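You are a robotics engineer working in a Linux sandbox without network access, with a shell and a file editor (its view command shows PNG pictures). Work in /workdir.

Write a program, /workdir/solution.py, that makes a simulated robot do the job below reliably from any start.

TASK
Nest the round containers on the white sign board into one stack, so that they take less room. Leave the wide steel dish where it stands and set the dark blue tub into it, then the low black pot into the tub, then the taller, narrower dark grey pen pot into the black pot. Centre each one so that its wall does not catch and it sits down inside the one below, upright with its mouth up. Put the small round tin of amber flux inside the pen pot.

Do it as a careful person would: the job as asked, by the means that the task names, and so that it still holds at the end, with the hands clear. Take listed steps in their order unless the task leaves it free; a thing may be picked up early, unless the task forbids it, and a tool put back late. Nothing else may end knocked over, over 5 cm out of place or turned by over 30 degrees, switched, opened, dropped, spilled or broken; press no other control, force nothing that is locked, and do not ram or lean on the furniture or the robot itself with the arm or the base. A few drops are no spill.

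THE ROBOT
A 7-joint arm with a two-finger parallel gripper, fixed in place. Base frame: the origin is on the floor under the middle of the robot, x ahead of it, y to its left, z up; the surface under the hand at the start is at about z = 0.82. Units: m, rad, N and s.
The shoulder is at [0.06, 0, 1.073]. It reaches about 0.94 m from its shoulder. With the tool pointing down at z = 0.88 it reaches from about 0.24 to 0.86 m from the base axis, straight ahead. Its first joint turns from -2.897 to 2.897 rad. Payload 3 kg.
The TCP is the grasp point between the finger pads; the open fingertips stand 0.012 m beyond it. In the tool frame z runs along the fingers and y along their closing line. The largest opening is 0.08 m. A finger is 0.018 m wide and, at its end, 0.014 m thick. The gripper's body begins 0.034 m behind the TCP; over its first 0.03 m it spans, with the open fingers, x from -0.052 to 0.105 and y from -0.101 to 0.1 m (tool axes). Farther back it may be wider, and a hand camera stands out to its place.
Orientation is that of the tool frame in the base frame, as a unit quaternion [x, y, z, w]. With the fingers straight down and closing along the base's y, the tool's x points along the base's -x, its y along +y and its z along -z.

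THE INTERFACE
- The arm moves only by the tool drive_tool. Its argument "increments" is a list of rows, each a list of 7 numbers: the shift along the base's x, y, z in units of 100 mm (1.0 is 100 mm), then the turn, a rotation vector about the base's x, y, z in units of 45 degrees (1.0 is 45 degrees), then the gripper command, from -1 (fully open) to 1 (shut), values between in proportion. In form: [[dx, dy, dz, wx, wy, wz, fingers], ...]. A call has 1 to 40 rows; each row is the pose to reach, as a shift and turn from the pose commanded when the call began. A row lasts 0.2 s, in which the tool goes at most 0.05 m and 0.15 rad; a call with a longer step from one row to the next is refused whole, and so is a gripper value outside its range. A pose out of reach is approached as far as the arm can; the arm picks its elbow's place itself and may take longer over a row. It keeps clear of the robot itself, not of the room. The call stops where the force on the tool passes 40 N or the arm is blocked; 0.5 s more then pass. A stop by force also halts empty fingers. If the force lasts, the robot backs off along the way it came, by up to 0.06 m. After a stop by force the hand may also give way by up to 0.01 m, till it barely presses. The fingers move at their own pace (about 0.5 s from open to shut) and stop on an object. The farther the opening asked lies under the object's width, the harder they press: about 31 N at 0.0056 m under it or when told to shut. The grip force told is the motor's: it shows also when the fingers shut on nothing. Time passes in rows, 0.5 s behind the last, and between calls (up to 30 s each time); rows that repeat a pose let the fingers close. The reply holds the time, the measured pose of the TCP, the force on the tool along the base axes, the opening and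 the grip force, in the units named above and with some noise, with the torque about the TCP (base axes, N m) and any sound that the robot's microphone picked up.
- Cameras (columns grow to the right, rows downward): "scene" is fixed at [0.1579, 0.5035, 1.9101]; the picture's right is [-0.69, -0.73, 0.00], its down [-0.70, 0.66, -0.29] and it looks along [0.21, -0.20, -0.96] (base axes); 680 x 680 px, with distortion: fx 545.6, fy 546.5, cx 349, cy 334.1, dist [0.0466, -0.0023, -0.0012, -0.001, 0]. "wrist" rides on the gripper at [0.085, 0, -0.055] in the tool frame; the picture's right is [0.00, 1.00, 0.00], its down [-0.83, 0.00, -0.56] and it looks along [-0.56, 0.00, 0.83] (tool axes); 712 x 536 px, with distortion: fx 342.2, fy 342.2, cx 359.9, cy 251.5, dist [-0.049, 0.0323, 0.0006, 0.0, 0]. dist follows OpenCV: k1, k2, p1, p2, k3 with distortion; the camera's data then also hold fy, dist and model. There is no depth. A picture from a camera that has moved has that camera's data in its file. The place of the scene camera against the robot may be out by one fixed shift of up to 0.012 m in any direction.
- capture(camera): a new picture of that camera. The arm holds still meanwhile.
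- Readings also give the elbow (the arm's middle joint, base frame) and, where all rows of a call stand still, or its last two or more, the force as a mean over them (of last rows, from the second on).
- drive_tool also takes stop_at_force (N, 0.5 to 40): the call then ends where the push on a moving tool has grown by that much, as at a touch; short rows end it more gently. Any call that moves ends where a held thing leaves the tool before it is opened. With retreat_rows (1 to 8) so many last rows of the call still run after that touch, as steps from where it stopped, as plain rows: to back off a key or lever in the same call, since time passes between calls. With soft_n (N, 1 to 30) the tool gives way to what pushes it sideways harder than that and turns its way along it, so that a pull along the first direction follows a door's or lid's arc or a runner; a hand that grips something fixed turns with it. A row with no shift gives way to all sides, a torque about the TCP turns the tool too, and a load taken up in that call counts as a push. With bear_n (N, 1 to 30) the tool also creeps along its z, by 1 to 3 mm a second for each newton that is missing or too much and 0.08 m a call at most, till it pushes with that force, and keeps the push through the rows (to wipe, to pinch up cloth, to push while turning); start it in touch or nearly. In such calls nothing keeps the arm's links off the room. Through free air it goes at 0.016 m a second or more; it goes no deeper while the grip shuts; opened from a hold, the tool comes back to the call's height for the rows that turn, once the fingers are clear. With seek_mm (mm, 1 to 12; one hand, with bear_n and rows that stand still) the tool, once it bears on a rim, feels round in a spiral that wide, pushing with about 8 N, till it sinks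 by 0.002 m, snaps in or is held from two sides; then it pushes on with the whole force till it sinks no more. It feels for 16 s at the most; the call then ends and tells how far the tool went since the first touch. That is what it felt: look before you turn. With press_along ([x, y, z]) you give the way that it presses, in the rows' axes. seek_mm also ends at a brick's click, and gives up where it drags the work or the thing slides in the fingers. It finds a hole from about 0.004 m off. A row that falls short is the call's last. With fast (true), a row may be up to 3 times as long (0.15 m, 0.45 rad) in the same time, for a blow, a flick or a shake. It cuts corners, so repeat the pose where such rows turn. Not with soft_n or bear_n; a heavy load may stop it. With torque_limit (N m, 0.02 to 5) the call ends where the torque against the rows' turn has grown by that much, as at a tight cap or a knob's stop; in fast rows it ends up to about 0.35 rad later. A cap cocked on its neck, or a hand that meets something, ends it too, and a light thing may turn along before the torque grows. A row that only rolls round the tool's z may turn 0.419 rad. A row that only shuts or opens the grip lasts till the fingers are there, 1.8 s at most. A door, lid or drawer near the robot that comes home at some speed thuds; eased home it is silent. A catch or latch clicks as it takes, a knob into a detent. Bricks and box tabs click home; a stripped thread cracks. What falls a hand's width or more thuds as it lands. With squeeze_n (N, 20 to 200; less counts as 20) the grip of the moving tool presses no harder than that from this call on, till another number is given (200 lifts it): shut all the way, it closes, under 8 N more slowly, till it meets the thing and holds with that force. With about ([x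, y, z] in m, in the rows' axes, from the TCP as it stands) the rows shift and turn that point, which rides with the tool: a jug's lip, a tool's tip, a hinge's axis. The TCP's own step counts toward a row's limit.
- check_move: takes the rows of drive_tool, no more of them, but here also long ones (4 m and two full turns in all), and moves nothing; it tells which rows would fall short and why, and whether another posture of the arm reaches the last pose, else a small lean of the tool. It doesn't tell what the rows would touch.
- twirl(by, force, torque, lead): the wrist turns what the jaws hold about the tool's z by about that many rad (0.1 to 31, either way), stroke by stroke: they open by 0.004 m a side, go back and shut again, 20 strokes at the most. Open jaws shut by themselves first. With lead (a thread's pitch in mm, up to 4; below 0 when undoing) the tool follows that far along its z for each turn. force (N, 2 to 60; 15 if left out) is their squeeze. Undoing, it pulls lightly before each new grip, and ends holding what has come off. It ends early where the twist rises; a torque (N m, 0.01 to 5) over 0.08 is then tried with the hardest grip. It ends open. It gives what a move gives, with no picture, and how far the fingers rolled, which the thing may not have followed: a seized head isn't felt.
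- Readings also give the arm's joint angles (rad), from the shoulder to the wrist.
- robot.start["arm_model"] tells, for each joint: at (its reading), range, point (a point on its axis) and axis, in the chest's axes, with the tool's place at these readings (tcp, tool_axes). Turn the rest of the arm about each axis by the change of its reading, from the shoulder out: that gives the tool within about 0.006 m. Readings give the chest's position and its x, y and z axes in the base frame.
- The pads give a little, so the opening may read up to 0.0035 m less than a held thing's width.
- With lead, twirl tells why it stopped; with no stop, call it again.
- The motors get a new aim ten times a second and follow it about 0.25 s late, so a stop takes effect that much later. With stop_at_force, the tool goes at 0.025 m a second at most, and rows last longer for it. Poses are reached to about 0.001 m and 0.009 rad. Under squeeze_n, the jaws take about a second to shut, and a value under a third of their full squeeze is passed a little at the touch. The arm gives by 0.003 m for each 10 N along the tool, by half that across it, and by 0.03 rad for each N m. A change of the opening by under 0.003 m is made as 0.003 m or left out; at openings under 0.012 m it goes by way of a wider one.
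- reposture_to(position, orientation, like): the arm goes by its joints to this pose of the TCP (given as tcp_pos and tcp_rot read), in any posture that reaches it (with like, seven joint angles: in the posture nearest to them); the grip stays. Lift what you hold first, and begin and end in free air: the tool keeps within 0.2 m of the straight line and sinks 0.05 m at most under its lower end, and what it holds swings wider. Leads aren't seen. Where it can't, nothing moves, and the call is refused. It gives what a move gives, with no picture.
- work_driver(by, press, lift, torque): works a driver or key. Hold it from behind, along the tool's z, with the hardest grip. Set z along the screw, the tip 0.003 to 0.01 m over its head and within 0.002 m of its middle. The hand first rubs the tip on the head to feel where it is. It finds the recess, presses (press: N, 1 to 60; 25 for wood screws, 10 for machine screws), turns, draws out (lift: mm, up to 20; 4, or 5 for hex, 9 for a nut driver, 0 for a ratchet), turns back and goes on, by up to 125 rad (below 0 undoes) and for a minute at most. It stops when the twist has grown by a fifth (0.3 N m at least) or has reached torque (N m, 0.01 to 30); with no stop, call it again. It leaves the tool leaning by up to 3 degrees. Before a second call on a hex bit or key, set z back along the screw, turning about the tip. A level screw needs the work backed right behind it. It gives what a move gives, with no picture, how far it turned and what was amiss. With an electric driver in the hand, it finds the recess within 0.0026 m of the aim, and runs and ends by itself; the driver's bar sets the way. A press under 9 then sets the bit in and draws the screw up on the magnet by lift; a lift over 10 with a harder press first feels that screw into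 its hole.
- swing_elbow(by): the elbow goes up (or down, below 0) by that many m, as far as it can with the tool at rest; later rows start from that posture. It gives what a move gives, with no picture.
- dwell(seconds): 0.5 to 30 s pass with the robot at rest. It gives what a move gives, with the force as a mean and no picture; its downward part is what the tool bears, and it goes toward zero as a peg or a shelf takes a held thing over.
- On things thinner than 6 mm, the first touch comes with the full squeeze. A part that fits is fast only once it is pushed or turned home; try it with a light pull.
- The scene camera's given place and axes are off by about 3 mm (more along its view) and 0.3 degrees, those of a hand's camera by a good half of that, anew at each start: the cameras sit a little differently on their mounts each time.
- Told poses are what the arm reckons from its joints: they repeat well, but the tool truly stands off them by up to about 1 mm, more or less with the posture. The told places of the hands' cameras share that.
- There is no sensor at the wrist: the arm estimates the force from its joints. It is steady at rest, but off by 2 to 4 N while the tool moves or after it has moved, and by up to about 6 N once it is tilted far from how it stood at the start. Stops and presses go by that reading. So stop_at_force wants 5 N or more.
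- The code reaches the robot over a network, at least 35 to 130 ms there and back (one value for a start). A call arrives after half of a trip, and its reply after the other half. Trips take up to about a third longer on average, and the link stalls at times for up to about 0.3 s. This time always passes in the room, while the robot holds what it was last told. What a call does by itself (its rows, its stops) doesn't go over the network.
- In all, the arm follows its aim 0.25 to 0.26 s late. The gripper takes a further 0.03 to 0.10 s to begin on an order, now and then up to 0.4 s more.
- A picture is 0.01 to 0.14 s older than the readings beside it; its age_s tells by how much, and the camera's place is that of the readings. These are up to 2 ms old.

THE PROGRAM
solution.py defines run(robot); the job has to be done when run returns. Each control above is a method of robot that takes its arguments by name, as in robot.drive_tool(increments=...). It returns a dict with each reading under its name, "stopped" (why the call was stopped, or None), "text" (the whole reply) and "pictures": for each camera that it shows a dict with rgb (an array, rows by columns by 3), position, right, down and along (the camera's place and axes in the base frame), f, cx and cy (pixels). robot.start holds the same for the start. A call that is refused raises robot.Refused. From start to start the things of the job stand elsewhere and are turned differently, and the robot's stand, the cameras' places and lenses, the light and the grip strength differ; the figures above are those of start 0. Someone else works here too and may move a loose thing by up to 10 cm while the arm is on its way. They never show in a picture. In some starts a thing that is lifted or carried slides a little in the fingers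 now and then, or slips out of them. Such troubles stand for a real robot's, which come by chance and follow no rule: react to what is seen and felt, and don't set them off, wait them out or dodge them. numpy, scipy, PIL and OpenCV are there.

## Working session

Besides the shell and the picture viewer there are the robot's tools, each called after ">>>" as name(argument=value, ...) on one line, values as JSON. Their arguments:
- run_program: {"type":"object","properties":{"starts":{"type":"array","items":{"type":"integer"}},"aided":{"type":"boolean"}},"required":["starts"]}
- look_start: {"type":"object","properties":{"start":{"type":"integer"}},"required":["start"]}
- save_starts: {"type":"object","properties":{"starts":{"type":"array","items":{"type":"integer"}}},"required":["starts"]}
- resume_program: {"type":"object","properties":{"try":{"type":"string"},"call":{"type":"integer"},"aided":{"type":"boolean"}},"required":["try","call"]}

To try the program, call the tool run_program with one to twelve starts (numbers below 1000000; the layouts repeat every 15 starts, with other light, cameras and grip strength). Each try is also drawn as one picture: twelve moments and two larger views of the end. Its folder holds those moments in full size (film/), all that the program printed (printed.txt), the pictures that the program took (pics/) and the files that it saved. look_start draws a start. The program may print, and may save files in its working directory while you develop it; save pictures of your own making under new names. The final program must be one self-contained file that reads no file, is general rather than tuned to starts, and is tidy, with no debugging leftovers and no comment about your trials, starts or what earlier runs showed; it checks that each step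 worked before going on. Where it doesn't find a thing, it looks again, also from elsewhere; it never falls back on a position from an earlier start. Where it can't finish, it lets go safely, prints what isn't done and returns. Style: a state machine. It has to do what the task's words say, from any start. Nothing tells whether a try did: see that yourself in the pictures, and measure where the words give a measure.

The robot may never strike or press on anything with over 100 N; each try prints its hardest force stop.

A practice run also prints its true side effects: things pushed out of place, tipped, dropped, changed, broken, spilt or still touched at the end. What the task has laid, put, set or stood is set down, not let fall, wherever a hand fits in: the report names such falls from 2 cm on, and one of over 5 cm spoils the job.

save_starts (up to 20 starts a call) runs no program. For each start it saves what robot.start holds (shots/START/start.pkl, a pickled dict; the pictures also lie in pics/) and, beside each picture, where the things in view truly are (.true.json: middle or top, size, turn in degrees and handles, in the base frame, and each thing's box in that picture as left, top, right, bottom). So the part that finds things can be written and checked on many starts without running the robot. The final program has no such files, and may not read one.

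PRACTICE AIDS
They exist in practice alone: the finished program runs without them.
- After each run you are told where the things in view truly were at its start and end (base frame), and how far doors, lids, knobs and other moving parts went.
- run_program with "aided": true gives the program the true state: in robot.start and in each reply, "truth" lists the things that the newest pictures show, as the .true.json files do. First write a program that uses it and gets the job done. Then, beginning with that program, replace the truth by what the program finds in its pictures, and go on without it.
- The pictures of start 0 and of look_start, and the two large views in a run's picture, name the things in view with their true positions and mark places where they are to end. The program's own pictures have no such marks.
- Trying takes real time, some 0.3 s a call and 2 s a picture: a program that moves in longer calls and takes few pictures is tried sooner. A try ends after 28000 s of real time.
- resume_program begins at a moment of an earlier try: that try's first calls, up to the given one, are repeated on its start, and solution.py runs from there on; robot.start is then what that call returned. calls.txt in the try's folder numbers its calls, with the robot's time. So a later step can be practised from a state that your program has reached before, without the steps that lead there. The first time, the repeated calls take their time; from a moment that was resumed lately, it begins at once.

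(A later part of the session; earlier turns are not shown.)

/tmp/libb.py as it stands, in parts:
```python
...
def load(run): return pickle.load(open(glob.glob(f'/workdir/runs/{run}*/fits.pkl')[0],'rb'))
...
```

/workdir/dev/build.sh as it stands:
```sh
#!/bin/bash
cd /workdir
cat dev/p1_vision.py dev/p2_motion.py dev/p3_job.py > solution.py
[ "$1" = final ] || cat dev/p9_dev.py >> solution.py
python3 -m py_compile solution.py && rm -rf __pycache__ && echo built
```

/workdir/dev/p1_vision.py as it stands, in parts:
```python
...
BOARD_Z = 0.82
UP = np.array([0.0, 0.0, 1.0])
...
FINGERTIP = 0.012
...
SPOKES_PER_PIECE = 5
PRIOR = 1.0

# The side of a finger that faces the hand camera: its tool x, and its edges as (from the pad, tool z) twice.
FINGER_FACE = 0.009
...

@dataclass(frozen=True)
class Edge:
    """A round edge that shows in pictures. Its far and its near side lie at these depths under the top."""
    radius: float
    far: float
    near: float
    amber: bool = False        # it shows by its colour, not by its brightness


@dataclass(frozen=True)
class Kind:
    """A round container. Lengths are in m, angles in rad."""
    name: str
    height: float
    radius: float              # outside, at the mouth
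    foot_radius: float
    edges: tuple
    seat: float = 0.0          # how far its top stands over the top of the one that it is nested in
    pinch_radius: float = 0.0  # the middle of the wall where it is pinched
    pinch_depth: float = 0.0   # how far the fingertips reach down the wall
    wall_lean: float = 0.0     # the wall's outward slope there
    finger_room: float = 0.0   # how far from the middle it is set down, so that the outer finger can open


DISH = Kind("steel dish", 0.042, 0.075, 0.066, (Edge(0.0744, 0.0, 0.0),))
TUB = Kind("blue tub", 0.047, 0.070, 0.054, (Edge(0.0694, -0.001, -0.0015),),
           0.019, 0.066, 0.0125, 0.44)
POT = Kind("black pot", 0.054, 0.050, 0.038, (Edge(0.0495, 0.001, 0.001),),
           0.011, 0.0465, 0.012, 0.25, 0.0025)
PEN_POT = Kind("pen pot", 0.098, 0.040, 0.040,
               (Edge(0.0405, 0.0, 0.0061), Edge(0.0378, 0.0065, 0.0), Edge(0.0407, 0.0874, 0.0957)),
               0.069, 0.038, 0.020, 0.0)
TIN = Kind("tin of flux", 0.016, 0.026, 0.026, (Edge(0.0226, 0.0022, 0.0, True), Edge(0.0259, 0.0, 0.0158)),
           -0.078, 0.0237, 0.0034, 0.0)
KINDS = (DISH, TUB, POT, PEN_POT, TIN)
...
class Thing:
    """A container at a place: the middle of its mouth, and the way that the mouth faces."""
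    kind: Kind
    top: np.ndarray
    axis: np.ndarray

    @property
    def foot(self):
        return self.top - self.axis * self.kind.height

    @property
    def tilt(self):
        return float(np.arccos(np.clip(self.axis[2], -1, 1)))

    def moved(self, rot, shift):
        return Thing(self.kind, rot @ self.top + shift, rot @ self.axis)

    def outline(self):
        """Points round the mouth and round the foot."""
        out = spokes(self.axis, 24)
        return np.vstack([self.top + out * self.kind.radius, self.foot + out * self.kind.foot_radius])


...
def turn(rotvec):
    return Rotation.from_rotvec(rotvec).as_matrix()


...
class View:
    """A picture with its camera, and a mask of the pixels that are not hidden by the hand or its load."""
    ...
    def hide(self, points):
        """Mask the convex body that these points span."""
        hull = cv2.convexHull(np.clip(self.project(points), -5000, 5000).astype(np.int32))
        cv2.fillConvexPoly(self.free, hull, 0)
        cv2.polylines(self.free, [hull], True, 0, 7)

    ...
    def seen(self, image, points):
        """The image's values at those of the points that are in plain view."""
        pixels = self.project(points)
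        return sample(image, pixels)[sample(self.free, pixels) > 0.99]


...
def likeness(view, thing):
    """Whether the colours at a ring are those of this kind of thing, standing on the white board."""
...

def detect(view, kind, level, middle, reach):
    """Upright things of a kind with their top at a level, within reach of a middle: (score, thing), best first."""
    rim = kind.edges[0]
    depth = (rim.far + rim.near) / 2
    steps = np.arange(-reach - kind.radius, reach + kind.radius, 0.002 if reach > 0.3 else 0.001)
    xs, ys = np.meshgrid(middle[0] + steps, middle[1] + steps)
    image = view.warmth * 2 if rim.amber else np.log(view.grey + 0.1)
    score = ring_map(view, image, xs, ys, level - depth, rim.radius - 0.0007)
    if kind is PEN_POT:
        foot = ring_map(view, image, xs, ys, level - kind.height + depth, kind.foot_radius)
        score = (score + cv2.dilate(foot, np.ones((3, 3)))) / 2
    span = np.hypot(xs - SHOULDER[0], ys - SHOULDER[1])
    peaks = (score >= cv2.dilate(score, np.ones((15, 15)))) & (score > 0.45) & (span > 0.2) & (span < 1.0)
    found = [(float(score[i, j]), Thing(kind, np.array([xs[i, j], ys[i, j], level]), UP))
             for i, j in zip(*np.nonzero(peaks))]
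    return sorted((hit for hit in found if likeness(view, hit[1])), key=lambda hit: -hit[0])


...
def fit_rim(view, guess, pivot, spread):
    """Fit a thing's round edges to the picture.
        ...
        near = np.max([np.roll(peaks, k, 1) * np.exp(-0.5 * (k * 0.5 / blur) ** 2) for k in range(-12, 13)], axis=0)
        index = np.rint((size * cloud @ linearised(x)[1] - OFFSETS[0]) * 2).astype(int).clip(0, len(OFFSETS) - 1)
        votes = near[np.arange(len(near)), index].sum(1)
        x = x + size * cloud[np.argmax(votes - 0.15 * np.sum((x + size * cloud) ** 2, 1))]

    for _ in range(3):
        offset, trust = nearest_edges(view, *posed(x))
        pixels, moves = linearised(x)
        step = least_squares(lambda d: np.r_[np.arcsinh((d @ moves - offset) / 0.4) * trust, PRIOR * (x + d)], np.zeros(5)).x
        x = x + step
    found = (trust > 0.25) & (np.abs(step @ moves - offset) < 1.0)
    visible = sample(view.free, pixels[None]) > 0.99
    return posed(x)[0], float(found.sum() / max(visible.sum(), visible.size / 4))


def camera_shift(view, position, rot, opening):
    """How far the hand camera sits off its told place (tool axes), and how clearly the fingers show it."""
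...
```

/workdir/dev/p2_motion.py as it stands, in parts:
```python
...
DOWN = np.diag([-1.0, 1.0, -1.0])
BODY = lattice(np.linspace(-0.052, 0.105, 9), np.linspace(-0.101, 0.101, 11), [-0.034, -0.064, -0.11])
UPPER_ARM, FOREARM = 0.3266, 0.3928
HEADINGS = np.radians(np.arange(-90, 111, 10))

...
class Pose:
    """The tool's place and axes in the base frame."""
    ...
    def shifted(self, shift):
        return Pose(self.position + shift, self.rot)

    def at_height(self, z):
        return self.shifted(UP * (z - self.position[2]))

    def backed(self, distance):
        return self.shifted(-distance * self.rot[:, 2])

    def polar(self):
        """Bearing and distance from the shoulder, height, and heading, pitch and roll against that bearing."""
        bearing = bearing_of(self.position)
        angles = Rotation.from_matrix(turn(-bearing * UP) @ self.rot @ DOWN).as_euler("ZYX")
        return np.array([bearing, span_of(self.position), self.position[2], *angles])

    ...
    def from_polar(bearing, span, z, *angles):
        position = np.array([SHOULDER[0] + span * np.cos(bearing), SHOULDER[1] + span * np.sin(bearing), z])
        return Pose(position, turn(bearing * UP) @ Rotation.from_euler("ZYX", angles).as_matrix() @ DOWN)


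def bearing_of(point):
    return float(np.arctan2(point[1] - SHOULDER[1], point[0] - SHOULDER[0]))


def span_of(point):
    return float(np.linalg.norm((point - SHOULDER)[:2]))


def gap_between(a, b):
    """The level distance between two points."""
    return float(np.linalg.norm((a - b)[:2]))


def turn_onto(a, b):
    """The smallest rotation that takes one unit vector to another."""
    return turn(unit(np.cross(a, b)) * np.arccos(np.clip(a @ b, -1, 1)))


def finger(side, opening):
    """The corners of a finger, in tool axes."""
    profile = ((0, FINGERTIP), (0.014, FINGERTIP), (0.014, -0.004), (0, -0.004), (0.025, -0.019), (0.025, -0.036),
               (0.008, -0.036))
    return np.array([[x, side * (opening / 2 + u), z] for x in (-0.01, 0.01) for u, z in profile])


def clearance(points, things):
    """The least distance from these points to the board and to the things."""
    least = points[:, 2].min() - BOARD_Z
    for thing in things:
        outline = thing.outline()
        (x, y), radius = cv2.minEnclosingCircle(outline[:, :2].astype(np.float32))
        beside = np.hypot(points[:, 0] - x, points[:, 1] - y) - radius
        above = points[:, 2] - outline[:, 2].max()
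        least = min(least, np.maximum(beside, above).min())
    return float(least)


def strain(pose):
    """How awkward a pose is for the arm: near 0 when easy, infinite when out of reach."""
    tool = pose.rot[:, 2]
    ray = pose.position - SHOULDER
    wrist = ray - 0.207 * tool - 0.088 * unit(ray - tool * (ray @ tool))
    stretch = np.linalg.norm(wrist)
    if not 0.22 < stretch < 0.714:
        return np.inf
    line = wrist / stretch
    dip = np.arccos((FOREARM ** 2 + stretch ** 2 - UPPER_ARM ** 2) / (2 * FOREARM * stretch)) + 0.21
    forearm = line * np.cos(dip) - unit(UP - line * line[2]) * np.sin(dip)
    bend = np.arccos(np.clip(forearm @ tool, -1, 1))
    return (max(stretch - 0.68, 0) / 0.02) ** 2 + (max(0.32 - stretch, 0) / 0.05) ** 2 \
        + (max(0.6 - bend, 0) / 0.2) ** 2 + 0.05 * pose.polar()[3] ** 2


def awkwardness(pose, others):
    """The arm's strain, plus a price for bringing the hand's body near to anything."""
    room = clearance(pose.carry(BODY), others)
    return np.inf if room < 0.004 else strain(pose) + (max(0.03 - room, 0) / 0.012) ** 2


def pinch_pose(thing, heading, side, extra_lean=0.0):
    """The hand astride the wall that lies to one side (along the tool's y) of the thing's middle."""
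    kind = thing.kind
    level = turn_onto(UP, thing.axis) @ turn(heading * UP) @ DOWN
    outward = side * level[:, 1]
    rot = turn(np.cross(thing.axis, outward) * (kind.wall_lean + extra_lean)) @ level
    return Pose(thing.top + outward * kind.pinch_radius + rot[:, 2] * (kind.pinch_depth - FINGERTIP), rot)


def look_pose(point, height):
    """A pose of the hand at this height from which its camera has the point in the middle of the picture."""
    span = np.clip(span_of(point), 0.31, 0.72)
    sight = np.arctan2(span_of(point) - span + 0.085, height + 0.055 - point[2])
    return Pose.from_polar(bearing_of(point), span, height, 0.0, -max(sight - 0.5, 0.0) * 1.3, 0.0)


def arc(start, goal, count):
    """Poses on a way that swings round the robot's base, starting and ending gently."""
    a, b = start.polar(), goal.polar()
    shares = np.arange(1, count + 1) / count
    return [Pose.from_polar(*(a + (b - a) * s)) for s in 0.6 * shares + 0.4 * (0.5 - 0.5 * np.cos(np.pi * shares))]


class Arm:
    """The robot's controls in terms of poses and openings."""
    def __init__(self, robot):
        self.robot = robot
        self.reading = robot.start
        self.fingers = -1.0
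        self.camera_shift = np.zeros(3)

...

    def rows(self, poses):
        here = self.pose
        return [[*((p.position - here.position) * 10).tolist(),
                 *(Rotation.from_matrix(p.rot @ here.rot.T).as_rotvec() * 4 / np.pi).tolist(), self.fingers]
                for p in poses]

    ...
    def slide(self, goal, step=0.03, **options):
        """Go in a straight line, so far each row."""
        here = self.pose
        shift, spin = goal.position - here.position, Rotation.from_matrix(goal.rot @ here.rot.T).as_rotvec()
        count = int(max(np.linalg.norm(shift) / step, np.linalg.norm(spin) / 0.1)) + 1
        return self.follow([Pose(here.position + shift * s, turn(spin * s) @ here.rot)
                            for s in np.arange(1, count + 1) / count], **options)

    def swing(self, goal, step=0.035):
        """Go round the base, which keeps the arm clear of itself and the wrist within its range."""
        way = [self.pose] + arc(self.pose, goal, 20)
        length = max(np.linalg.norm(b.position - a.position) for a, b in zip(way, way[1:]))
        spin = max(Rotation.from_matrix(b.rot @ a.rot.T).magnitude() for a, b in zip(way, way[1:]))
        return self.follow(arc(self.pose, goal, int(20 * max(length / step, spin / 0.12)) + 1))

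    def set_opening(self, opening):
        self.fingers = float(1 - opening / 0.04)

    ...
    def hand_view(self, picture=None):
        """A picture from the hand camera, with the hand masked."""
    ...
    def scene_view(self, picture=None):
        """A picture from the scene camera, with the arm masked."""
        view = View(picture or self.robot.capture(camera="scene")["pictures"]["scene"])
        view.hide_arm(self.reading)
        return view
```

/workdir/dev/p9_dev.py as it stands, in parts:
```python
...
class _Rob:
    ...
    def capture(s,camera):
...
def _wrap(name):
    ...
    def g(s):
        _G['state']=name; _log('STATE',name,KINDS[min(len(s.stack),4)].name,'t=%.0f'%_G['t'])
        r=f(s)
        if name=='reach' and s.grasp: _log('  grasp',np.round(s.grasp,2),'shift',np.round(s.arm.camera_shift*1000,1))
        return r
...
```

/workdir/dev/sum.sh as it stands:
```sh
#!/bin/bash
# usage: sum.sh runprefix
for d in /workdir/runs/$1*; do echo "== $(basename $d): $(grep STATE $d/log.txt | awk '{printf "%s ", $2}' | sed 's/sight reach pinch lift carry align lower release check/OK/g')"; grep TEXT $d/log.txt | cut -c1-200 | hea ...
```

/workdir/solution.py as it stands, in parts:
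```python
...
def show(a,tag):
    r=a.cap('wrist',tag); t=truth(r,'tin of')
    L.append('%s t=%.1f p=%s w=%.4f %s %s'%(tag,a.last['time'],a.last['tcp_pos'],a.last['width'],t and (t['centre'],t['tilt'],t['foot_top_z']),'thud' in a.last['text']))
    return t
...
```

View /workdir/runs/013_start1/film.png

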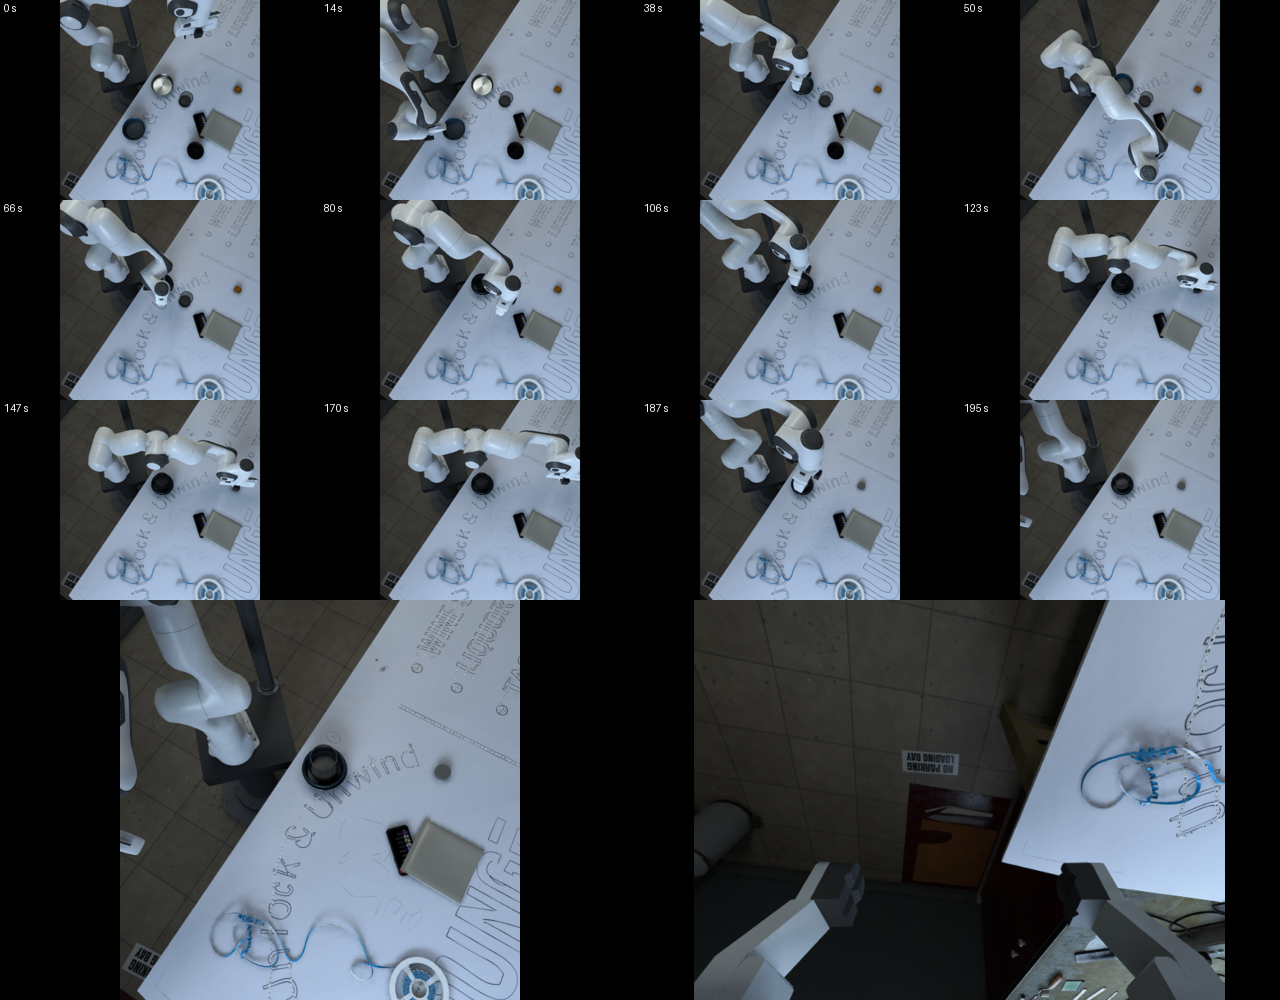

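```bash
cd /workdir && cp -r dev dev_v1 && python3 - <<'EOF'
p='dev/p1_vision.py'; s=open(p).read()
s=s.replace("""    pinch_radius: float = 0.0  # the middle of the wall where it is pinched
""","""    held_width: float = 0.005  # what the fingers close on
    pinch_radius: float = 0.0  # the middle of the wall where it is pinched; 0 if it is taken across
""")
s=s.replace("0.019, 0.066, 0.0125, 0.44)","0.019, 0.005, 0.066, 0.0125, 0.44)").replace("0.011, 0.0465, 0.012, 0.25, 0.0025)","0.011, 0.005, 0.0465, 0.014, 0.25, 0.003)")
s=s.replace("0.069, 0.038, 0.020, 0.0)","0.069, 0.005, 0.038, 0.022)").replace("-0.078, 0.0237, 0.0034, 0.0)","-0.078, 0.05, 0.0, 0.0135)")
s=s.replace("PRIOR = 1.0\n","").replace("PRIOR * (x + d)], np.zeros(5)).x","x + d], np.zeros(5)).x")
open(p,'w').write(s)

p='dev/p2_motion.py'; s=open(p).read()
s=s.replace("HEADINGS = np.radians(np.arange(-90, 111, 10))","HEADINGS = np.radians(np.arange(-90, 181, 10))   # of the hand against its bearing, which the wrist allows")
s=s.replace("""        angles = Rotation.from_matrix(turn(-bearing * UP) @ self.rot @ DOWN).as_euler("ZYX")
        return np.array([bearing, span_of(self.position), self.position[2], *angles])""",
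"""        heading, pitch, roll = Rotation.from_matrix(turn(-bearing * UP) @ self.rot @ DOWN).as_euler("ZYX")
        heading = (heading + 2.3) % (2 * np.pi) - 2.3
        return np.array([bearing, span_of(self.position), self.position[2], heading, pitch, roll])""")
s=s.replace("""def clearance(points, things):
    \"\"\"The least distance from these points to the board and to the things.\"\"\"
    least = points[:, 2].min() - BOARD_Z
    for thing in things:
        outline = thing.outline()
        (x, y), radius = cv2.minEnclosingCircle(outline[:, :2].astype(np.float32))
        beside = np.hypot(points[:, 0] - x, points[:, 1] - y) - radius
        above = points[:, 2] - outline[:, 2].max()
        least = min(least, np.maximum(beside, above).min())
    return float(least)
""","""def fingers(opening):
    return np.vstack([finger(-1, opening), finger(1, opening)])


def clearance(points, things):
    \"\"\"The least distance from these points to the things, each taken as a full cylinder.\"\"\"
    least = 1.0
    for thing in things:
        offset = points - thing.middle
        along = offset @ thing.axis
        beside = np.linalg.norm(offset - along[:, None] * thing.axis, axis=1) - thing.kind.radius
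        least = min(least, np.maximum(beside, np.abs(along) - thing.kind.height / 2).min())
    return float(least)


def room(points, things):
    \"\"\"The least distance from these points to the things and to the board.\"\"\"
    return min(clearance(points, things), points[:, 2].min() - BOARD_Z)
""")
s=s.replace("""    if not 0.22 < stretch < 0.714:
""","""    heading = pose.polar()[3]
    if not (0.22 < stretch < 0.714 and HEADINGS[0] - 0.1 < heading < HEADINGS[-1] + 0.1):
""")
s=s.replace("0.05 * pose.polar()[3] ** 2","0.05 * heading ** 2")
s=s.replace("""    room = clearance(pose.carry(BODY), others)
    return np.inf if room < 0.004 else strain(pose) + (max(0.03 - room, 0) / 0.012) ** 2
""","""    gap = room(pose.carry(BODY), others)
    return np.inf if gap < 0.004 else strain(pose) + (max(0.03 - gap, 0) / 0.012) ** 2
""")
a=s.index("def pinch_pose"); b=s.index("def look_pose")
s=s[:a]+'''@dataclass(frozen=True)
class Grasp:
    """A way to take a thing: by the wall to one side of its middle (-1 or 1 along the tool's y), or across it (0)."""
    heading: float
    side: int
    pitch: float = 0.0   # about the fingers' closing line
    lean: float = 0.0    # outward, beyond the wall's own slope

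    def pose(self, thing):
        kind = thing.kind
        level = turn_onto(UP, thing.axis) @ turn(self.heading * UP) @ DOWN
        outward = self.side * level[:, 1]
        square = turn(np.cross(thing.axis, outward) * (kind.wall_lean + self.lean)) @ level
        rot = turn(square[:, 1] * self.pitch) @ square
        corner = PAD * np.cos(self.pitch) + FINGER_FACE * abs(np.sin(self.pitch))
        pad = thing.top + outward * kind.pinch_radius + square[:, 2] * (kind.pinch_depth - corner)
        return Pose(pad - rot[:, 2] * (FINGERTIP - PAD), rot)


'''+s[b:]
s=s.replace("UPPER_ARM, FOREARM","PAD = 0.008   # from the middle of a finger's pad to its tip\nUPPER_ARM, FOREARM",1)
s=s.replace("""    def rows(self, poses):""","""    def is_at(self, pose):
        here = self.pose
        return (np.linalg.norm(here.position - pose.position) < 0.005
                and Rotation.from_matrix(here.rot @ pose.rot.T).magnitude() < 0.05)

    def rows(self, poses):""")
s=s.replace("self.fingers = -1.0","self.command = -1.0").replace("self.fingers]","self.command]").replace("self.fingers = float","self.command = float")
open(p,'w').write(s)
p='dev/p1_vision.py'; s=open(p).read()
s=s.replace("""    @property
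    def tilt(self):""","""    @property
    def middle(self):
        return self.top - self.axis * self.kind.height / 2

    @property
    def tilt(self):""")
s=s.replace("""def detect(view, kind, level, middle, reach):
    \"\"\"Upright things of a kind with their top at a level, within reach of a middle: (score, thing), best first.\"\"\"
""","""def detect(view, kind, level, middle, reach):
    \"\"\"Level rims of a kind's size, within reach of a middle, as upright things; the clearest first.\"\"\"
""")
s=s.replace("""    found = [(float(score[i, j]), Thing(kind, np.array([xs[i, j], ys[i, j], level]), UP))
             for i, j in zip(*np.nonzero(peaks))]
    return sorted((hit for hit in found if likeness(view, hit[1])), key=lambda hit: -hit[0])
""","""    order = np.argsort(-score[peaks])
    return [Thing(kind, np.array([x, y, level]), UP) for x, y in zip(xs[peaks][order], ys[peaks][order])]
""")
open(p,'w').write(s)
EOF
cat > dev/p3_job.py <<'EOF'


# ---------------------------------------------------------------- the job

class State(Enum):
    SURVEY = auto()
    INSPECT = auto()
    SIGHT = auto()
    REACH = auto()
    GRIP = auto()
    LIFT = auto()
    CARRY = auto()
    ALIGN = auto()
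    LOWER = auto()
    RELEASE = auto()
    PUT_BACK = auto()
    RECOVER = auto()
    GIVE_UP = auto()
    PARK = auto()
    END = auto()


WIDE = 0.08                        # the largest opening
ASTRIDE, LET_GO = 0.018, 0.0075    # openings beyond the held width
FOUND = 0.6                        # the share of a thing's edges that a picture has to show
MAX_TRIES = 10


class Job:
    """The state machine. Each state is a method that returns the next state."""

    def __init__(self, robot):
        self.robot = robot
        self.arm = Arm(robot)
        self.seen = {}         # kind -> the thing where it was last seen
        self.stack = [DISH]    # what is nested so far, from the bottom up
        self.tries = 0         # at the next kind
        self.grasps = []       # those tried on it, the present one last
        self.load = None       # the held thing, in tool axes
        self.origin = None     # a free place on the board for it
        self.heading = None    # of the hand, for setting it down
        self.shifts = []       # measurements of the hand camera's offset
        self.trouble = None

    def run(self):
        state = State.SURVEY
        while state is not State.END:
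            try:
                state = getattr(self, state.name.lower())()
            except self.robot.Refused as refusal:
                self.trouble = f"a move was refused ({refusal})"
                state = State.END if state in (State.GIVE_UP, State.PARK) else State.GIVE_UP
        left = [kind.name for kind in KINDS if kind not in self.stack]
        if left or self.trouble:
            print(f"Not done: {self.trouble}. Still to be nested: {', '.join(left) or 'nothing'}.")
        else:
            print("Done: the tub, the black pot and the pen pot are nested in the dish, with the tin inside.")

    def fail(self, trouble):
        self.trouble = trouble
        return State.GIVE_UP

    # ------------------------------------------------------------ what is where

    @property
    def kind(self):
        """The kind that is next to go on the stack."""
        return KINDS[len(self.stack)]

    @property
    def base(self):
        return self.seen[self.stack[-1]]

    def others(self, *kinds):
        return [thing for kind, thing in self.seen.items() if kind not in kinds]

    def standing(self):
        return self.others(self.load.kind) if self.load else self.others()

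    def held(self, pose=None):
        pose = pose or self.arm.pose
        return self.load.moved(pose.rot, pose.position)

    def holding(self):
        return abs(self.arm.opening - self.kind.held_width) < 0.004

    def on_board(self, view, kind, middle=(0.3, 0.15), reach=0.8):
        """The likeliest thing of a kind that stands free on the board in this view, or None."""
        larger = [self.seen[k] for k in KINDS[:KINDS.index(kind)] if k in self.seen]
        for thing in detect(view, kind, BOARD_Z + kind.height, middle, reach):
            if likeness(view, thing) and all(gap_between(thing.top, other.top) > other.kind.radius for other in larger):
                return thing
        return None

    def glance(self, kinds, picture=None):
        """Note where the scene camera shows these kinds; returns those that it doesn't show."""
        view, missing = self.arm.scene_view(picture), []
        for kind in kinds:
            thing = self.on_board(view, kind)
            if not thing:
                missing.append(kind)
            elif kind not in self.seen or gap_between(thing.top, self.seen[kind].top) > 0.025:
                self.seen[kind] = thing
        return missing

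    def search(self, kinds):
        """Look for these kinds with both cameras, from one place after another; returns those still missing."""
        here = bearing_of(self.arm.pose.position)
        for bearing in sorted((-0.1, 0.5, 1.1, 1.7), key=lambda b: abs(b - here)):
            if not kinds:
                break
            self.travel(Pose.from_polar(bearing, 0.45, 1.2, 0.0, 0.0, 0.0))
            view = self.arm.hand_view()
            found = {kind: thing for kind in kinds if (thing := self.on_board(view, kind))}
            self.seen.update(found)
            kinds = [kind for kind in kinds if kind not in found]
            kinds = kinds and self.glance(kinds)
        return kinds

    def look_at(self, point):
        """Bring the open, empty hand over a point and take a picture, which also serves to place the camera."""
        self.arm.set_opening(WIDE)
        pose = look_pose(point, max(point[2] + 0.09, BOARD_Z + 0.13))
        while room(pose.carry(BODY), self.others()) < 0.07 and pose.position[2] < 1.2:
            pose = look_pose(point, pose.position[2] + 0.01)
        self.travel(pose)
        picture = self.robot.capture(camera="wrist")["pictures"]["wrist"]
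        self.place_camera(picture)
        return self.arm.hand_view(picture)

    def place_camera(self, picture):
        pose = self.arm.pose
        shift, clarity = camera_shift(View(picture), pose.position, pose.rot, self.arm.opening)
        if clarity > 0.55:
            self.shifts.append(shift)
            self.arm.camera_shift = np.median(self.shifts, axis=0)

    def sight_closely(self, kind):
        """Measure a thing that stands on the board from nearby; False if it isn't about where it was seen."""
        for _ in range(3):
            expected = self.seen[kind]
            view = self.look_at(expected.top)
            guess = self.on_board(view, kind, expected.top, 0.14)
            if not guess:
                return False
            self.seen[kind], support = fit_rim(view, guess, guess.top, (0.002, 0.002, 0.0015, 0.015))
            if support > FOUND and gap_between(guess.top, expected.top) < 0.03:
                return True
        return False

    def in_stack(self, view, expected):
        """A thing of the expected kind at about the expected place in the stack, or None."""
        kind = expected.kind
        for guess in [expected] + detect(view, kind, expected.top[2], expected.top, 0.04)[:2]:
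            thing, support = fit_rim(view, guess, guess.foot, (0.002, 0.002, 0.0015, 0.02))
            if support > FOUND:
                return thing
        return None

    def measure_load(self, view):
        """Fit the held thing in the picture and mask it there; False if it doesn't show in the fingers."""
        pose = self.arm.pose
        fits = [fit_rim(view, self.held(), pose.position, spread)
                for spread in ((0.001, 0.001, 0.002, 0.04), (0.003, 0.003, 0.005, 0.12))]
        thing, support = fits[1] if fits[1][1] > fits[0][1] + 0.03 else fits[0]
        if support < FOUND - 0.1:
            return False
        self.load = thing.moved(pose.rot.T, -pose.rot.T @ pose.position)
        view.hide(thing.outline())
        return True

    # ------------------------------------------------------------ moving about

    def hand_points(self):
        """Points on the fingers and on what they hold, in tool axes."""
        return np.vstack([fingers(self.arm.opening)] + ([self.load.outline()] if self.load else []))

    def travel(self, goal):
        """Rise no more than is needed to clear all things, swing over, and come down at the goal."""
        start, points = self.arm.pose, np.vstack([BODY, self.hand_points()])
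        for height in np.arange(min(start.position[2], goal.position[2], 1.19), 1.2, 0.01):
            a, b = (p.at_height(max(height, p.position[2])) for p in (start, goal))
            way = np.vstack([p.carry(points) for p in [a] + arc(a, b, 30)])
            if clearance(way, self.standing()) > (0.018 if self.load else 0.04) and way[:, 2].min() > BOARD_Z + 0.045:
                break
        return ((a.position[2] - start.position[2] < 0.002 or self.arm.slide(a)) and self.arm.swing(b)
                and (b.position[2] - goal.position[2] < 0.002 or self.arm.slide(goal, 0.02)))

    def setting_pose(self, heading, target):
        """The pose that holds the load upright with the middle of its mouth at the target."""
        rot = turn(heading * UP) @ DOWN
        rot = turn_onto(rot @ self.load.axis, UP) @ rot
        return Pose(target - rot @ self.load.top, rot)

    def nesting_pose(self, heading):
        """The pose that has the load seated in the stack, or as deep in its mouth as the fingers go."""
        base, kind = self.base, self.load.kind
        inward = turn(heading * UP) @ DOWN[:, 1] * np.sign(self.load.top[1])
        pose = self.setting_pose(heading, base.top + UP * kind.seat + inward * kind.finger_room)
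        if kind is TIN:
            return pose.shifted(UP * (base.top[2] + 0.002 - pose.carry(fingers(kind.held_width))[:, 2].min()))
        return pose

    def hover_pose(self, heading):
        pose = self.nesting_pose(heading)
        return pose.shifted(UP * (self.base.top[2] + 0.022 - pose.carry(self.hand_points())[:, 2].min()))

    # ------------------------------------------------------------ the states

    def survey(self):
        pictures = self.robot.start["pictures"]
        self.place_camera(pictures["wrist"])
        missing = self.search(self.glance(KINDS, pictures["scene"]))
        return self.fail("the steel dish wasn't found") if DISH in missing else State.INSPECT

    def inspect(self):
        """Look into the stack: is the next thing seated there, and does the stack stand where it stood?"""
        kind, base = self.kind, self.base
        seat = Thing(kind, base.top + base.axis * kind.seat, base.axis)
        view = self.look_at(base.top + UP * max(kind.seat, 0))
        thing = self.in_stack(view, seat)
        if thing:
            self.seen[kind] = thing
            if gap_between(thing.top, base.top) > (0.016 if kind is TIN else 0.008):
                return State.REACH
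            self.stack.append(kind)
            self.tries, self.grasps = 0, []
            return State.PARK if kind is TIN else State.SIGHT
        thing = self.in_stack(view, base)
        if thing:
            self.seen[base.kind] = thing
            return State.SIGHT
        if base.kind is DISH and (self.sight_closely(DISH) or not self.search([DISH]) and self.sight_closely(DISH)):
            return State.SIGHT
        return self.fail(f"the {base.kind.name} wasn't found in the stack")

    def sight(self):
        self.tries += 1
        if self.tries > MAX_TRIES:
            return self.fail(f"the {self.kind.name} couldn't be nested in {MAX_TRIES} tries")
        self.glance(KINDS[len(self.stack):])
        if self.kind in self.seen and self.sight_closely(self.kind):
            self.origin = replace(self.seen[self.kind], axis=UP)
            return State.REACH
        self.seen.pop(self.kind, None)
        if self.search([self.kind]):
            return self.fail(f"the {self.kind.name} wasn't found standing on the board")
        return State.SIGHT

    def reach(self):
        """Choose the easiest grasp, go just over it, and make sure that the thing is still there."""
        kind, thing = self.kind, self.seen[self.kind]
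        others, opening = self.others(kind), kind.held_width + ASTRIDE

        def cost(grasp):
            pose = grasp.pose(thing)
            tried = sum(old.side == grasp.side and np.cos(old.heading - grasp.heading) > 0.9 for old in self.grasps)
            return awkwardness(pose, others) + strain(pose.backed(0.035)) / 2 + tried / 2 \
                + (grasp.lean / 0.12) ** 2 + (grasp.pitch / 0.25) ** 2 \
                + (clearance(pose.carry(fingers(opening)), others) < 0.006) * 20

        headings = bearing_of(thing.top) + HEADINGS
        if kind is TIN:
            options = [Grasp(heading, 0, pitch) for heading in headings for pitch in np.arange(-0.6, 0.61, 0.06)]
        else:
            options = [Grasp(heading, side, 0.0, lean) for heading in headings for side in (-1, 1)
                       for lean in np.arange(0, 0.4, 0.06)]
        grasp = min(options, key=cost)
        if cost(grasp) == np.inf:
            return self.fail(f"the {kind.name} is out of reach")
        self.grasps.append(grasp)
        self.arm.set_opening(opening)
        above = grasp.pose(thing).backed(kind.pinch_depth + 0.012)
        if not (self.travel(above.backed(0.03)) and self.arm.slide(above, 0.015) and self.arm.is_at(above)):
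            return State.RECOVER
        found, support = fit_rim(self.arm.hand_view(), thing, thing.top, (0.001, 0.001, 0.0007, 0.01))
        if support < FOUND - 0.1 or gap_between(found.top, thing.top) > 0.004:
            return State.RECOVER
        self.seen[kind] = found
        return State.GRIP

    def grip(self):
        kind, thing, grasp = self.kind, self.seen[self.kind], self.grasps[-1]
        pose = grasp.pose(thing)
        self.arm.slide(pose.backed(kind.pinch_depth + 0.004), 0.01)
        if not self.arm.slide(pose, 0.004, stop_at_force=7):
            self.arm.slide(self.arm.pose.backed(0.002))
            if np.linalg.norm(self.arm.pose.position - pose.position) > 0.005:
                return State.RECOVER
        self.arm.grip(0.0)
        if not self.holding():
            return State.RECOVER
        square = replace(grasp, lean=0.0).pose(thing)
        self.load = thing.moved(square.rot.T, -square.rot.T @ square.position)
        return State.LIFT

    def lift(self):
        self.arm.slide(self.arm.pose.shifted(UP * 0.025), 0.008)
        if not self.holding():
            return State.RECOVER
        return State.CARRY if self.measure_load(self.arm.hand_view()) else State.PUT_BACK

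    def carry(self):
        others = self.others(self.kind, *self.stack)

        def cost(heading):
            return awkwardness(self.nesting_pose(heading), others) + strain(self.hover_pose(heading)) \
                + 0.1 * (heading - bearing_of(self.base.top) - self.arm.pose.polar()[3]) ** 2

        self.heading = min(bearing_of(self.base.top) + HEADINGS, key=cost)
        if cost(self.heading) == np.inf:
            return State.PUT_BACK
        arrived = self.travel(self.hover_pose(self.heading))
        if not self.holding():
            return State.RECOVER
        return State.ALIGN if arrived else State.PUT_BACK

    def align(self):
        """Measure the load and the rim under it in one picture, and centre the one over the other."""
        for _ in range(5):
            view = self.arm.hand_view()
            if not self.holding():
                return State.RECOVER
            if not self.measure_load(view):
                return State.PUT_BACK
            base, support = fit_rim(view, self.base, self.base.top, (0.001, 0.001, 0.0005, 0.005))
            if support < FOUND - 0.1:
                return State.PUT_BACK
            self.seen[base.kind] = base
            here, goal = self.arm.pose, self.hover_pose(self.heading)
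            off = np.linalg.norm((self.held(goal).outline() - self.held(here).outline())[:, :2], axis=1).max()
            self.arm.slide(goal, 0.01)
            if off < 0.003:
                return State.LOWER
        return State.PUT_BACK

    def lower(self):
        seat = self.nesting_pose(self.heading)
        if self.kind is TIN:
            self.arm.slide(seat, 0.004, stop_at_force=5)
        elif self.arm.slide(seat.shifted(UP * 0.008), 0.005, stop_at_force=6):
            self.arm.slide(seat.shifted(UP * -0.008), 0.0015, stop_at_force=8 if self.kind is PEN_POT else 5)
        if not self.holding():
            return State.RECOVER
        if self.arm.pose.position[2] - seat.position[2] < 0.007:
            return State.RELEASE
        self.arm.slide(self.hover_pose(self.heading), 0.01)
        self.tries += 1
        return State.ALIGN if self.tries <= MAX_TRIES else State.PUT_BACK

    def release(self):
        self.seen[self.kind], self.load = self.held(), None
        self.arm.grip(self.kind.held_width + LET_GO)
        self.arm.slide(self.arm.pose.backed(0.04), 0.01)
        return State.INSPECT

    def put_back(self):
        """Stand the load where it came from, so that it can be taken anew."""
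        heading = bearing_of(self.origin.top) + self.arm.pose.polar()[3]
        pose = self.setting_pose(heading, self.origin.top)
        self.travel(pose.shifted(UP * 0.025))
        self.arm.slide(pose.shifted(UP * -0.01), 0.002, stop_at_force=5)
        return State.RECOVER

    def recover(self):
        if self.load:
            self.seen[self.kind] = replace(self.origin, top=np.array([*self.held().top[:2], self.origin.top[2]]))
        self.load = None
        self.arm.grip(self.kind.held_width + ASTRIDE)
        self.arm.slide(self.arm.pose.backed(0.04), 0.015)
        return State.INSPECT

    def give_up(self):
        if self.load and self.holding():
            self.put_back()
            self.recover()
        return State.PARK

    def park(self):
        self.arm.set_opening(WIDE)
        bearing, span = self.arm.pose.polar()[:2]
        self.travel(Pose.from_polar(bearing, np.clip(span, 0.4, 0.6), 1.15, 0.0, 0.0, 0.0))
        return State.END


def run(robot):
    Job(robot).run()
EOF
sed -i "s/if name=='reach' and s.grasp: _log('  grasp',np.round(s.grasp,2),/if name=='reach' and s.grasps: _log('  grasp',np.round(list(vars(s.grasps[-1]).values()),2),/" dev/p9_dev.py
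sed -i "s/sight reach pinch lift carry align lower release check/sight reach grip lift carry align lower release inspect/" dev/sum.sh
dev/build.sh
```

```text
built
```

>>> run_program(starts=[4,6,7,8,9,10], aided=true)

```text
start 4: the program ran to its end; ended at 143 s after 96 calls; force stops 0; side effects: none; picture: runs/017_start4/film.png
truly, at the start (base frame, m): blue plastic tub middle [0.616, 0.355, 0.844], turned 49.0 degrees; steel parts dish middle [0.324, 0.415, 0.842], turned 21.0 degrees; black scrap pot middle [0.51, 0.536, 0.847], turned 63.0 degrees; pen pot middle [0.138, 0.573, 0.869], turned 70.0 degrees; tin of rosin flux middle [-0.007, 0.865, 0.828], turned -101.0 degrees
truly, at the end (base frame, m): blue plastic tub middle [0.327, 0.416, 0.858], turned 73.0 degrees; steel parts dish middle [0.324, 0.415, 0.842], turned 22.0 degrees; black scrap pot middle [0.326, 0.417, 0.866], turned 70.0 degrees; pen pot middle [0.326, 0.417, 0.912], turned 44.0 degrees; tin of rosin flux middle [0.326, 0.417, 0.875], turned 128.0 degrees; black smartphone middle [0.323, 0.693, 0.825], turned -44.0 degrees
truly, parts that move: black smartphone side button slides from 0 (shut) to 1 (open) mm: -0 at the start, -0 to -0 on the way, -0 at the end
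Done: the tub, the black pot and the pen pot are nested in the dish, with the tin inside.

start 6: the program ran to its end; ended at 124 s after 80 calls; force stops 0; side effects: none; picture: runs/017_start6/film.png
truly, at the start (base frame, m): blue plastic tub middle [0.629, 0.036, 0.844], turned -104.0 degrees; steel parts dish middle [0.386, 0.356, 0.841], turned 153.0 degrees; black scrap pot middle [0.784, 0.293, 0.847], turned 38.0 degrees; pen pot middle [0.259, 0.263, 0.869], turned -52.0 degrees; tin of rosin flux middle [0.446, 0.763, 0.828], turned -180.0 degrees; curled blue liner scrap middle [0.724, -0.081, 0.834], its own corners [[0.799, -0.109, 0.837], [0.724, -0.038, 0.829], [0.726, -0.033, 0.827], [0.795, -0.105, 0.837]], 66% lying open
truly, at the end (base frame, m): blue plastic tub middle [0.629, 0.036, 0.844], turned -104.0 degrees; steel parts dish middle [0.386, 0.356, 0.841], turned 153.0 degrees; black scrap pot middle [0.383, 0.351, 0.861], turned 63.0 degrees; pen pot middle [0.383, 0.351, 0.908], turned -16.0 degrees; tin of rosin flux middle [0.383, 0.35, 0.871], turned 74.0 degrees; black smartphone middle [0.613, 0.438, 0.825], turned -89.0 degrees
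truly, parts that move: black smartphone side button slides from 0 (shut) to 1 (open) mm: -0 at the start, -0 to -0 on the way, -0 at the end
Done: the tub, the black pot and the pen pot are nested in the dish, with the tin inside.

start 7: the program ran to its end; ended at 117 s after 75 calls; force stops 0; side effects: none; picture: runs/017_start7/film.png
truly, at the start (base frame, m): blue plastic tub middle [0.463, 0.131, 0.844], turned -55.0 degrees; steel parts dish middle [0.366, 0.281, 0.841], turned -48.0 degrees; black scrap pot middle [0.708, 0.443, 0.847], turned 22.0 degrees; pen pot middle [0.115, 0.648, 0.869], turned 138.0 degrees; tin of rosin flux middle [0.46, 0.762, 0.828], turned -135.0 degrees; black smartphone side button middle [0.532, 0.437, 0.825], slid to -0.0 (shut 0.0, open 0.001); self-adhesive light strip middle [0.688, 0.066, 0.829], its own corners [[0.67, 0.041, 0.821], [0.838, 0.407, 0.823], [0.838, 0.407, 0.829], [0.672, 0.036, 0.821]], 98% lying open; blue backing liner middle [0.689, 0.067, 0.829], its own corners [[0.63, 0.023, 0.826], [0.837, 0.408, 0.823], [0.837, 0.408, 0.829], [0.632, 0.02, 0.822]], 99% lying open; curled blue liner scrap middle [0.618, -0.046, 0.834], its own corners [[0.693, -0.073, 0.837], [0.618, -0.002, 0.829], [0.619, 0.002, 0.827], [0.689, -0.07, 0.837]], 66% lying open; black smartphone middle [0.506, 0.474, 0.825], turned -89.0 degrees
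truly, at the end (base frame, m): blue plastic tub middle [0.463, 0.131, 0.844], turned -55.0 degrees; steel parts dish middle [0.366, 0.281, 0.841], turned -48.0 degrees; black scrap pot middle [0.359, 0.278, 0.861], turned 12.0 degrees; pen pot middle [0.359, 0.277, 0.908], turned 96.0 degrees; tin of rosin flux middle [0.359, 0.275, 0.871], turned 115.0 degrees; black smartphone side button middle [0.532, 0.437, 0.825], slid to -0.0 (shut 0.0, open 0.001); black smartphone middle [0.506, 0.474, 0.825], turned -89.0 degrees
truly, parts that move: black smartphone side button slides from 0 (shut) to 1 (open) mm: -0 at the start, -0 to -0 on the way, -0 at the end
Done: the tub, the black pot and the pen pot are nested in the dish, with the tin inside.

start 8: the program ran to its end; ended at 169 s after 110 calls; force stops 0; side effects: none; picture: runs/017_start8/film.png
truly, at the start (base frame, m): blue plastic tub middle [0.606, 0.077, 0.843], turned 70.0 degrees; steel parts dish middle [0.24, 0.243, 0.841], turned -155.0 degrees; black scrap pot middle [0.73, 0.25, 0.847], turned 38.0 degrees; pen pot middle [0.145, 0.434, 0.869], turned -93.0 degrees; tin of rosin flux middle [0.27, 0.645, 0.828], turned -136.0 degrees; curled blue liner scrap middle [0.689, -0.116, 0.834], its own corners [[0.764, -0.144, 0.837], [0.689, -0.073, 0.829], [0.69, -0.069, 0.827], [0.76, -0.14, 0.837]], 66% lying open
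truly, at the end (base frame, m): blue plastic tub middle [0.242, 0.243, 0.857], turned 160.0 degrees; steel parts dish middle [0.24, 0.243, 0.841], turned -155.0 degrees; black scrap pot middle [0.238, 0.24, 0.865], turned 133.0 degrees; pen pot middle [0.238, 0.24, 0.911], turned -48.0 degrees; tin of rosin flux middle [0.238, 0.241, 0.874], turned -165.0 degrees; black smartphone middle [0.577, 0.403, 0.825], turned -89.0 degrees
truly, parts that move: black smartphone side button slides from 0 (shut) to 1 (open) mm: -0 at the start, -0 to -0 on the way, -0 at the end
Done: the tub, the black pot and the pen pot are nested in the dish, with the tin inside.

start 9: the program did not end by itself; ended at 22386 s after 13330 calls; force stops 0; side effects: none; picture: runs/017_start9/film.png
truly, at the start (base frame, m): blue plastic tub middle [0.479, 0.037, 0.844], turned 109.0 degrees; steel parts dish middle [0.26, 0.225, 0.842], turned 162.0 degrees; black scrap pot middle [0.59, 0.277, 0.847], turned 17.0 degrees; pen pot middle [0.142, 0.583, 0.869], turned 24.0 degrees; tin of rosin flux middle [0.304, 0.745, 0.828], turned 57.0 degrees
truly, at the end (base frame, m): blue plastic tub middle [0.479, 0.037, 0.844], turned 109.0 degrees; steel parts dish middle [0.26, 0.225, 0.842], turned 162.0 degrees; black scrap pot middle [0.59, 0.277, 0.847], turned 17.0 degrees; pen pot middle [0.142, 0.583, 0.869], turned 24.0 degrees; tin of rosin flux middle [0.304, 0.745, 0.828], turned 57.0 degrees; black smartphone side button middle [0.532, 0.437, 0.825], slid to -0.0 (shut 0.0, open 0.001); black smartphone middle [0.506, 0.474, 0.825], turned -89.0 degrees
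truly, parts that move: black smartphone side button slides from 0 (shut) to 1 (open) mm: -0 at the start, -0 to -0 on the way, -0 at the end

start 10: the program ran to its end; ended at 138 s after 93 calls; force stops 0; side effects: none; picture: runs/017_start10/film.png
truly, at the start (base frame, m): blue plastic tub middle [0.488, -0.28, 0.843], turned -92.0 degrees; steel parts dish middle [0.407, -0.033, 0.841], turned -156.0 degrees; black scrap pot middle [0.65, -0.25, 0.847], turned -90.0 degrees; pen pot middle [0.338, 0.213, 0.869], turned -6.0 degrees; tin of rosin flux middle [0.819, 0.27, 0.828], turned 80.0 degrees; curled blue liner scrap middle [0.355, -0.519, 0.834], its own corners [[0.388, -0.592, 0.837], [0.385, -0.489, 0.829], [0.389, -0.487, 0.827], [0.388, -0.587, 0.837]], 66% lying open; self-adhesive light strip middle [0.484, -0.49, 0.829], its own corners [[0.452, -0.495, 0.821], [0.831, -0.355, 0.823], [0.831, -0.355, 0.829], [0.451, -0.499, 0.821]], 98% lying open; blue backing liner middle [0.485, -0.49, 0.829], its own corners [[0.412, -0.479, 0.826], [0.83, -0.354, 0.823], [0.83, -0.354, 0.829], [0.411, -0.483, 0.822]], 99% lying open
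truly, at the end (base frame, m): blue plastic tub middle [0.409, -0.034, 0.857], turned -47.0 degrees; steel parts dish middle [0.407, -0.033, 0.841], turned -156.0 degrees; black scrap pot middle [0.407, -0.032, 0.865], turned -42.0 degrees; pen pot middle [0.407, -0.032, 0.912], turned -68.0 degrees; tin of rosin flux middle [0.408, -0.034, 0.875], turned 175.0 degrees; black smartphone middle [0.643, -0.073, 0.825], turned -134.0 degrees; silver foil pouch middle [0.765, -0.038, 0.825]
truly, parts that move: black smartphone side button slides from 0 (shut) to 1 (open) mm: -0 at the start, -0 to -0 on the way, -0 at the end
Done: the tub, the black pot and the pen pot are nested in the dish, with the tin inside.
```

```bash
cd /workdir && du -sh runs/017* && for s in 6 7 8 9; do echo == $s; grep -E "STATE|FIT" runs/017_start$s/log.txt 2>/dev/null | head -7 | cut -c1-150; done; ls runs/017_start9 | head; ls runs/017_start9/pics | wc -l; for s in 4 8 10; do dev/sum.sh 017_start$s | cut -c1-250; done
```

```text
42M	runs/017_start10
42M	runs/017_start4
36M	runs/017_start6
34M	runs/017_start7
45M	runs/017_start8
1.3G	runs/017_start9
== 6
STATE survey blue tub t=0
STATE inspect blue tub t=0
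  FIT#0 inspect blue tub sup=0.90 top=[0.3832 0.3505 0.8721] tilt=0.3 d=[-1.8  5.5 -8.9] err=[-245.8  314.4    4.6] ttilt=1
STATE sight black pot t=6
  FIT#1 sight black pot sup=0.99 top=[0.7846 0.2921 0.8737] tilt=0.4 d=[-0.4  0.1 -0.3] err=[ 0.8 -1.  -0.3] ttilt=0
STATE reach black pot t=12
  FIT#2 reach black pot sup=0.98 top=[0.7845 0.2915 0.8733] tilt=0.3 d=[-0.1 -0.6 -0.5] err=[ 0.6 -1.5 -0.7] ttilt=0
== 7
STATE survey blue tub t=0
STATE inspect blue tub t=4
  FIT#0 inspect blue tub sup=0.83 top=[0.363  0.2792 0.8711] tilt=1.7 d=[-2.  -3.8 -9.9] err=[-100.5  147.7    3.7] ttilt=1
STATE sight black pot t=7
  FIT#1 sight black pot sup=0.97 top=[0.7069 0.4447 0.8728] tilt=0.5 d=[ 0.9  0.7 -1.2] err=[-0.9  1.7 -1.2] ttilt=0
STATE reach black pot t=12
  FIT#2 reach black pot sup=0.92 top=[0.7068 0.4446 0.8736] tilt=0.5 d=[-0.1 -0.1  0.7] err=[-1.   1.7 -0.4] ttilt=0
== 8
STATE survey blue tub t=0
STATE inspect blue tub t=0
  FIT#0 inspect blue tub sup=0.67 top=[0.2363 0.2392 0.872 ] tilt=0.4 d=[-4.7 -7.8 -9. ] err=[-369.5  162.2    5.5] ttilt=0
STATE reach blue tub t=5
  FIT#1 reach blue tub sup=0.23 top=[0.2376 0.2396 0.8717] tilt=0.6 d=[ 1.3  0.5 -0.3] err=[-368.2  162.7    5.2] ttilt=0
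STATE recover blue tub t=11
STATE inspect blue tub t=14
== 9
calls.txt
film
film.png
pics
printed.txt
solution.py
5924
== 017_start4: survey inspect OK OK OK OK park 
   TEXT ['heard: thud']
== 017_start8: survey inspect reach recover inspect reach recover inspect OK OK OK OK park 
   TEXT ['heard: thud']
== 017_start10: survey inspect OK OK OK OK park 
```

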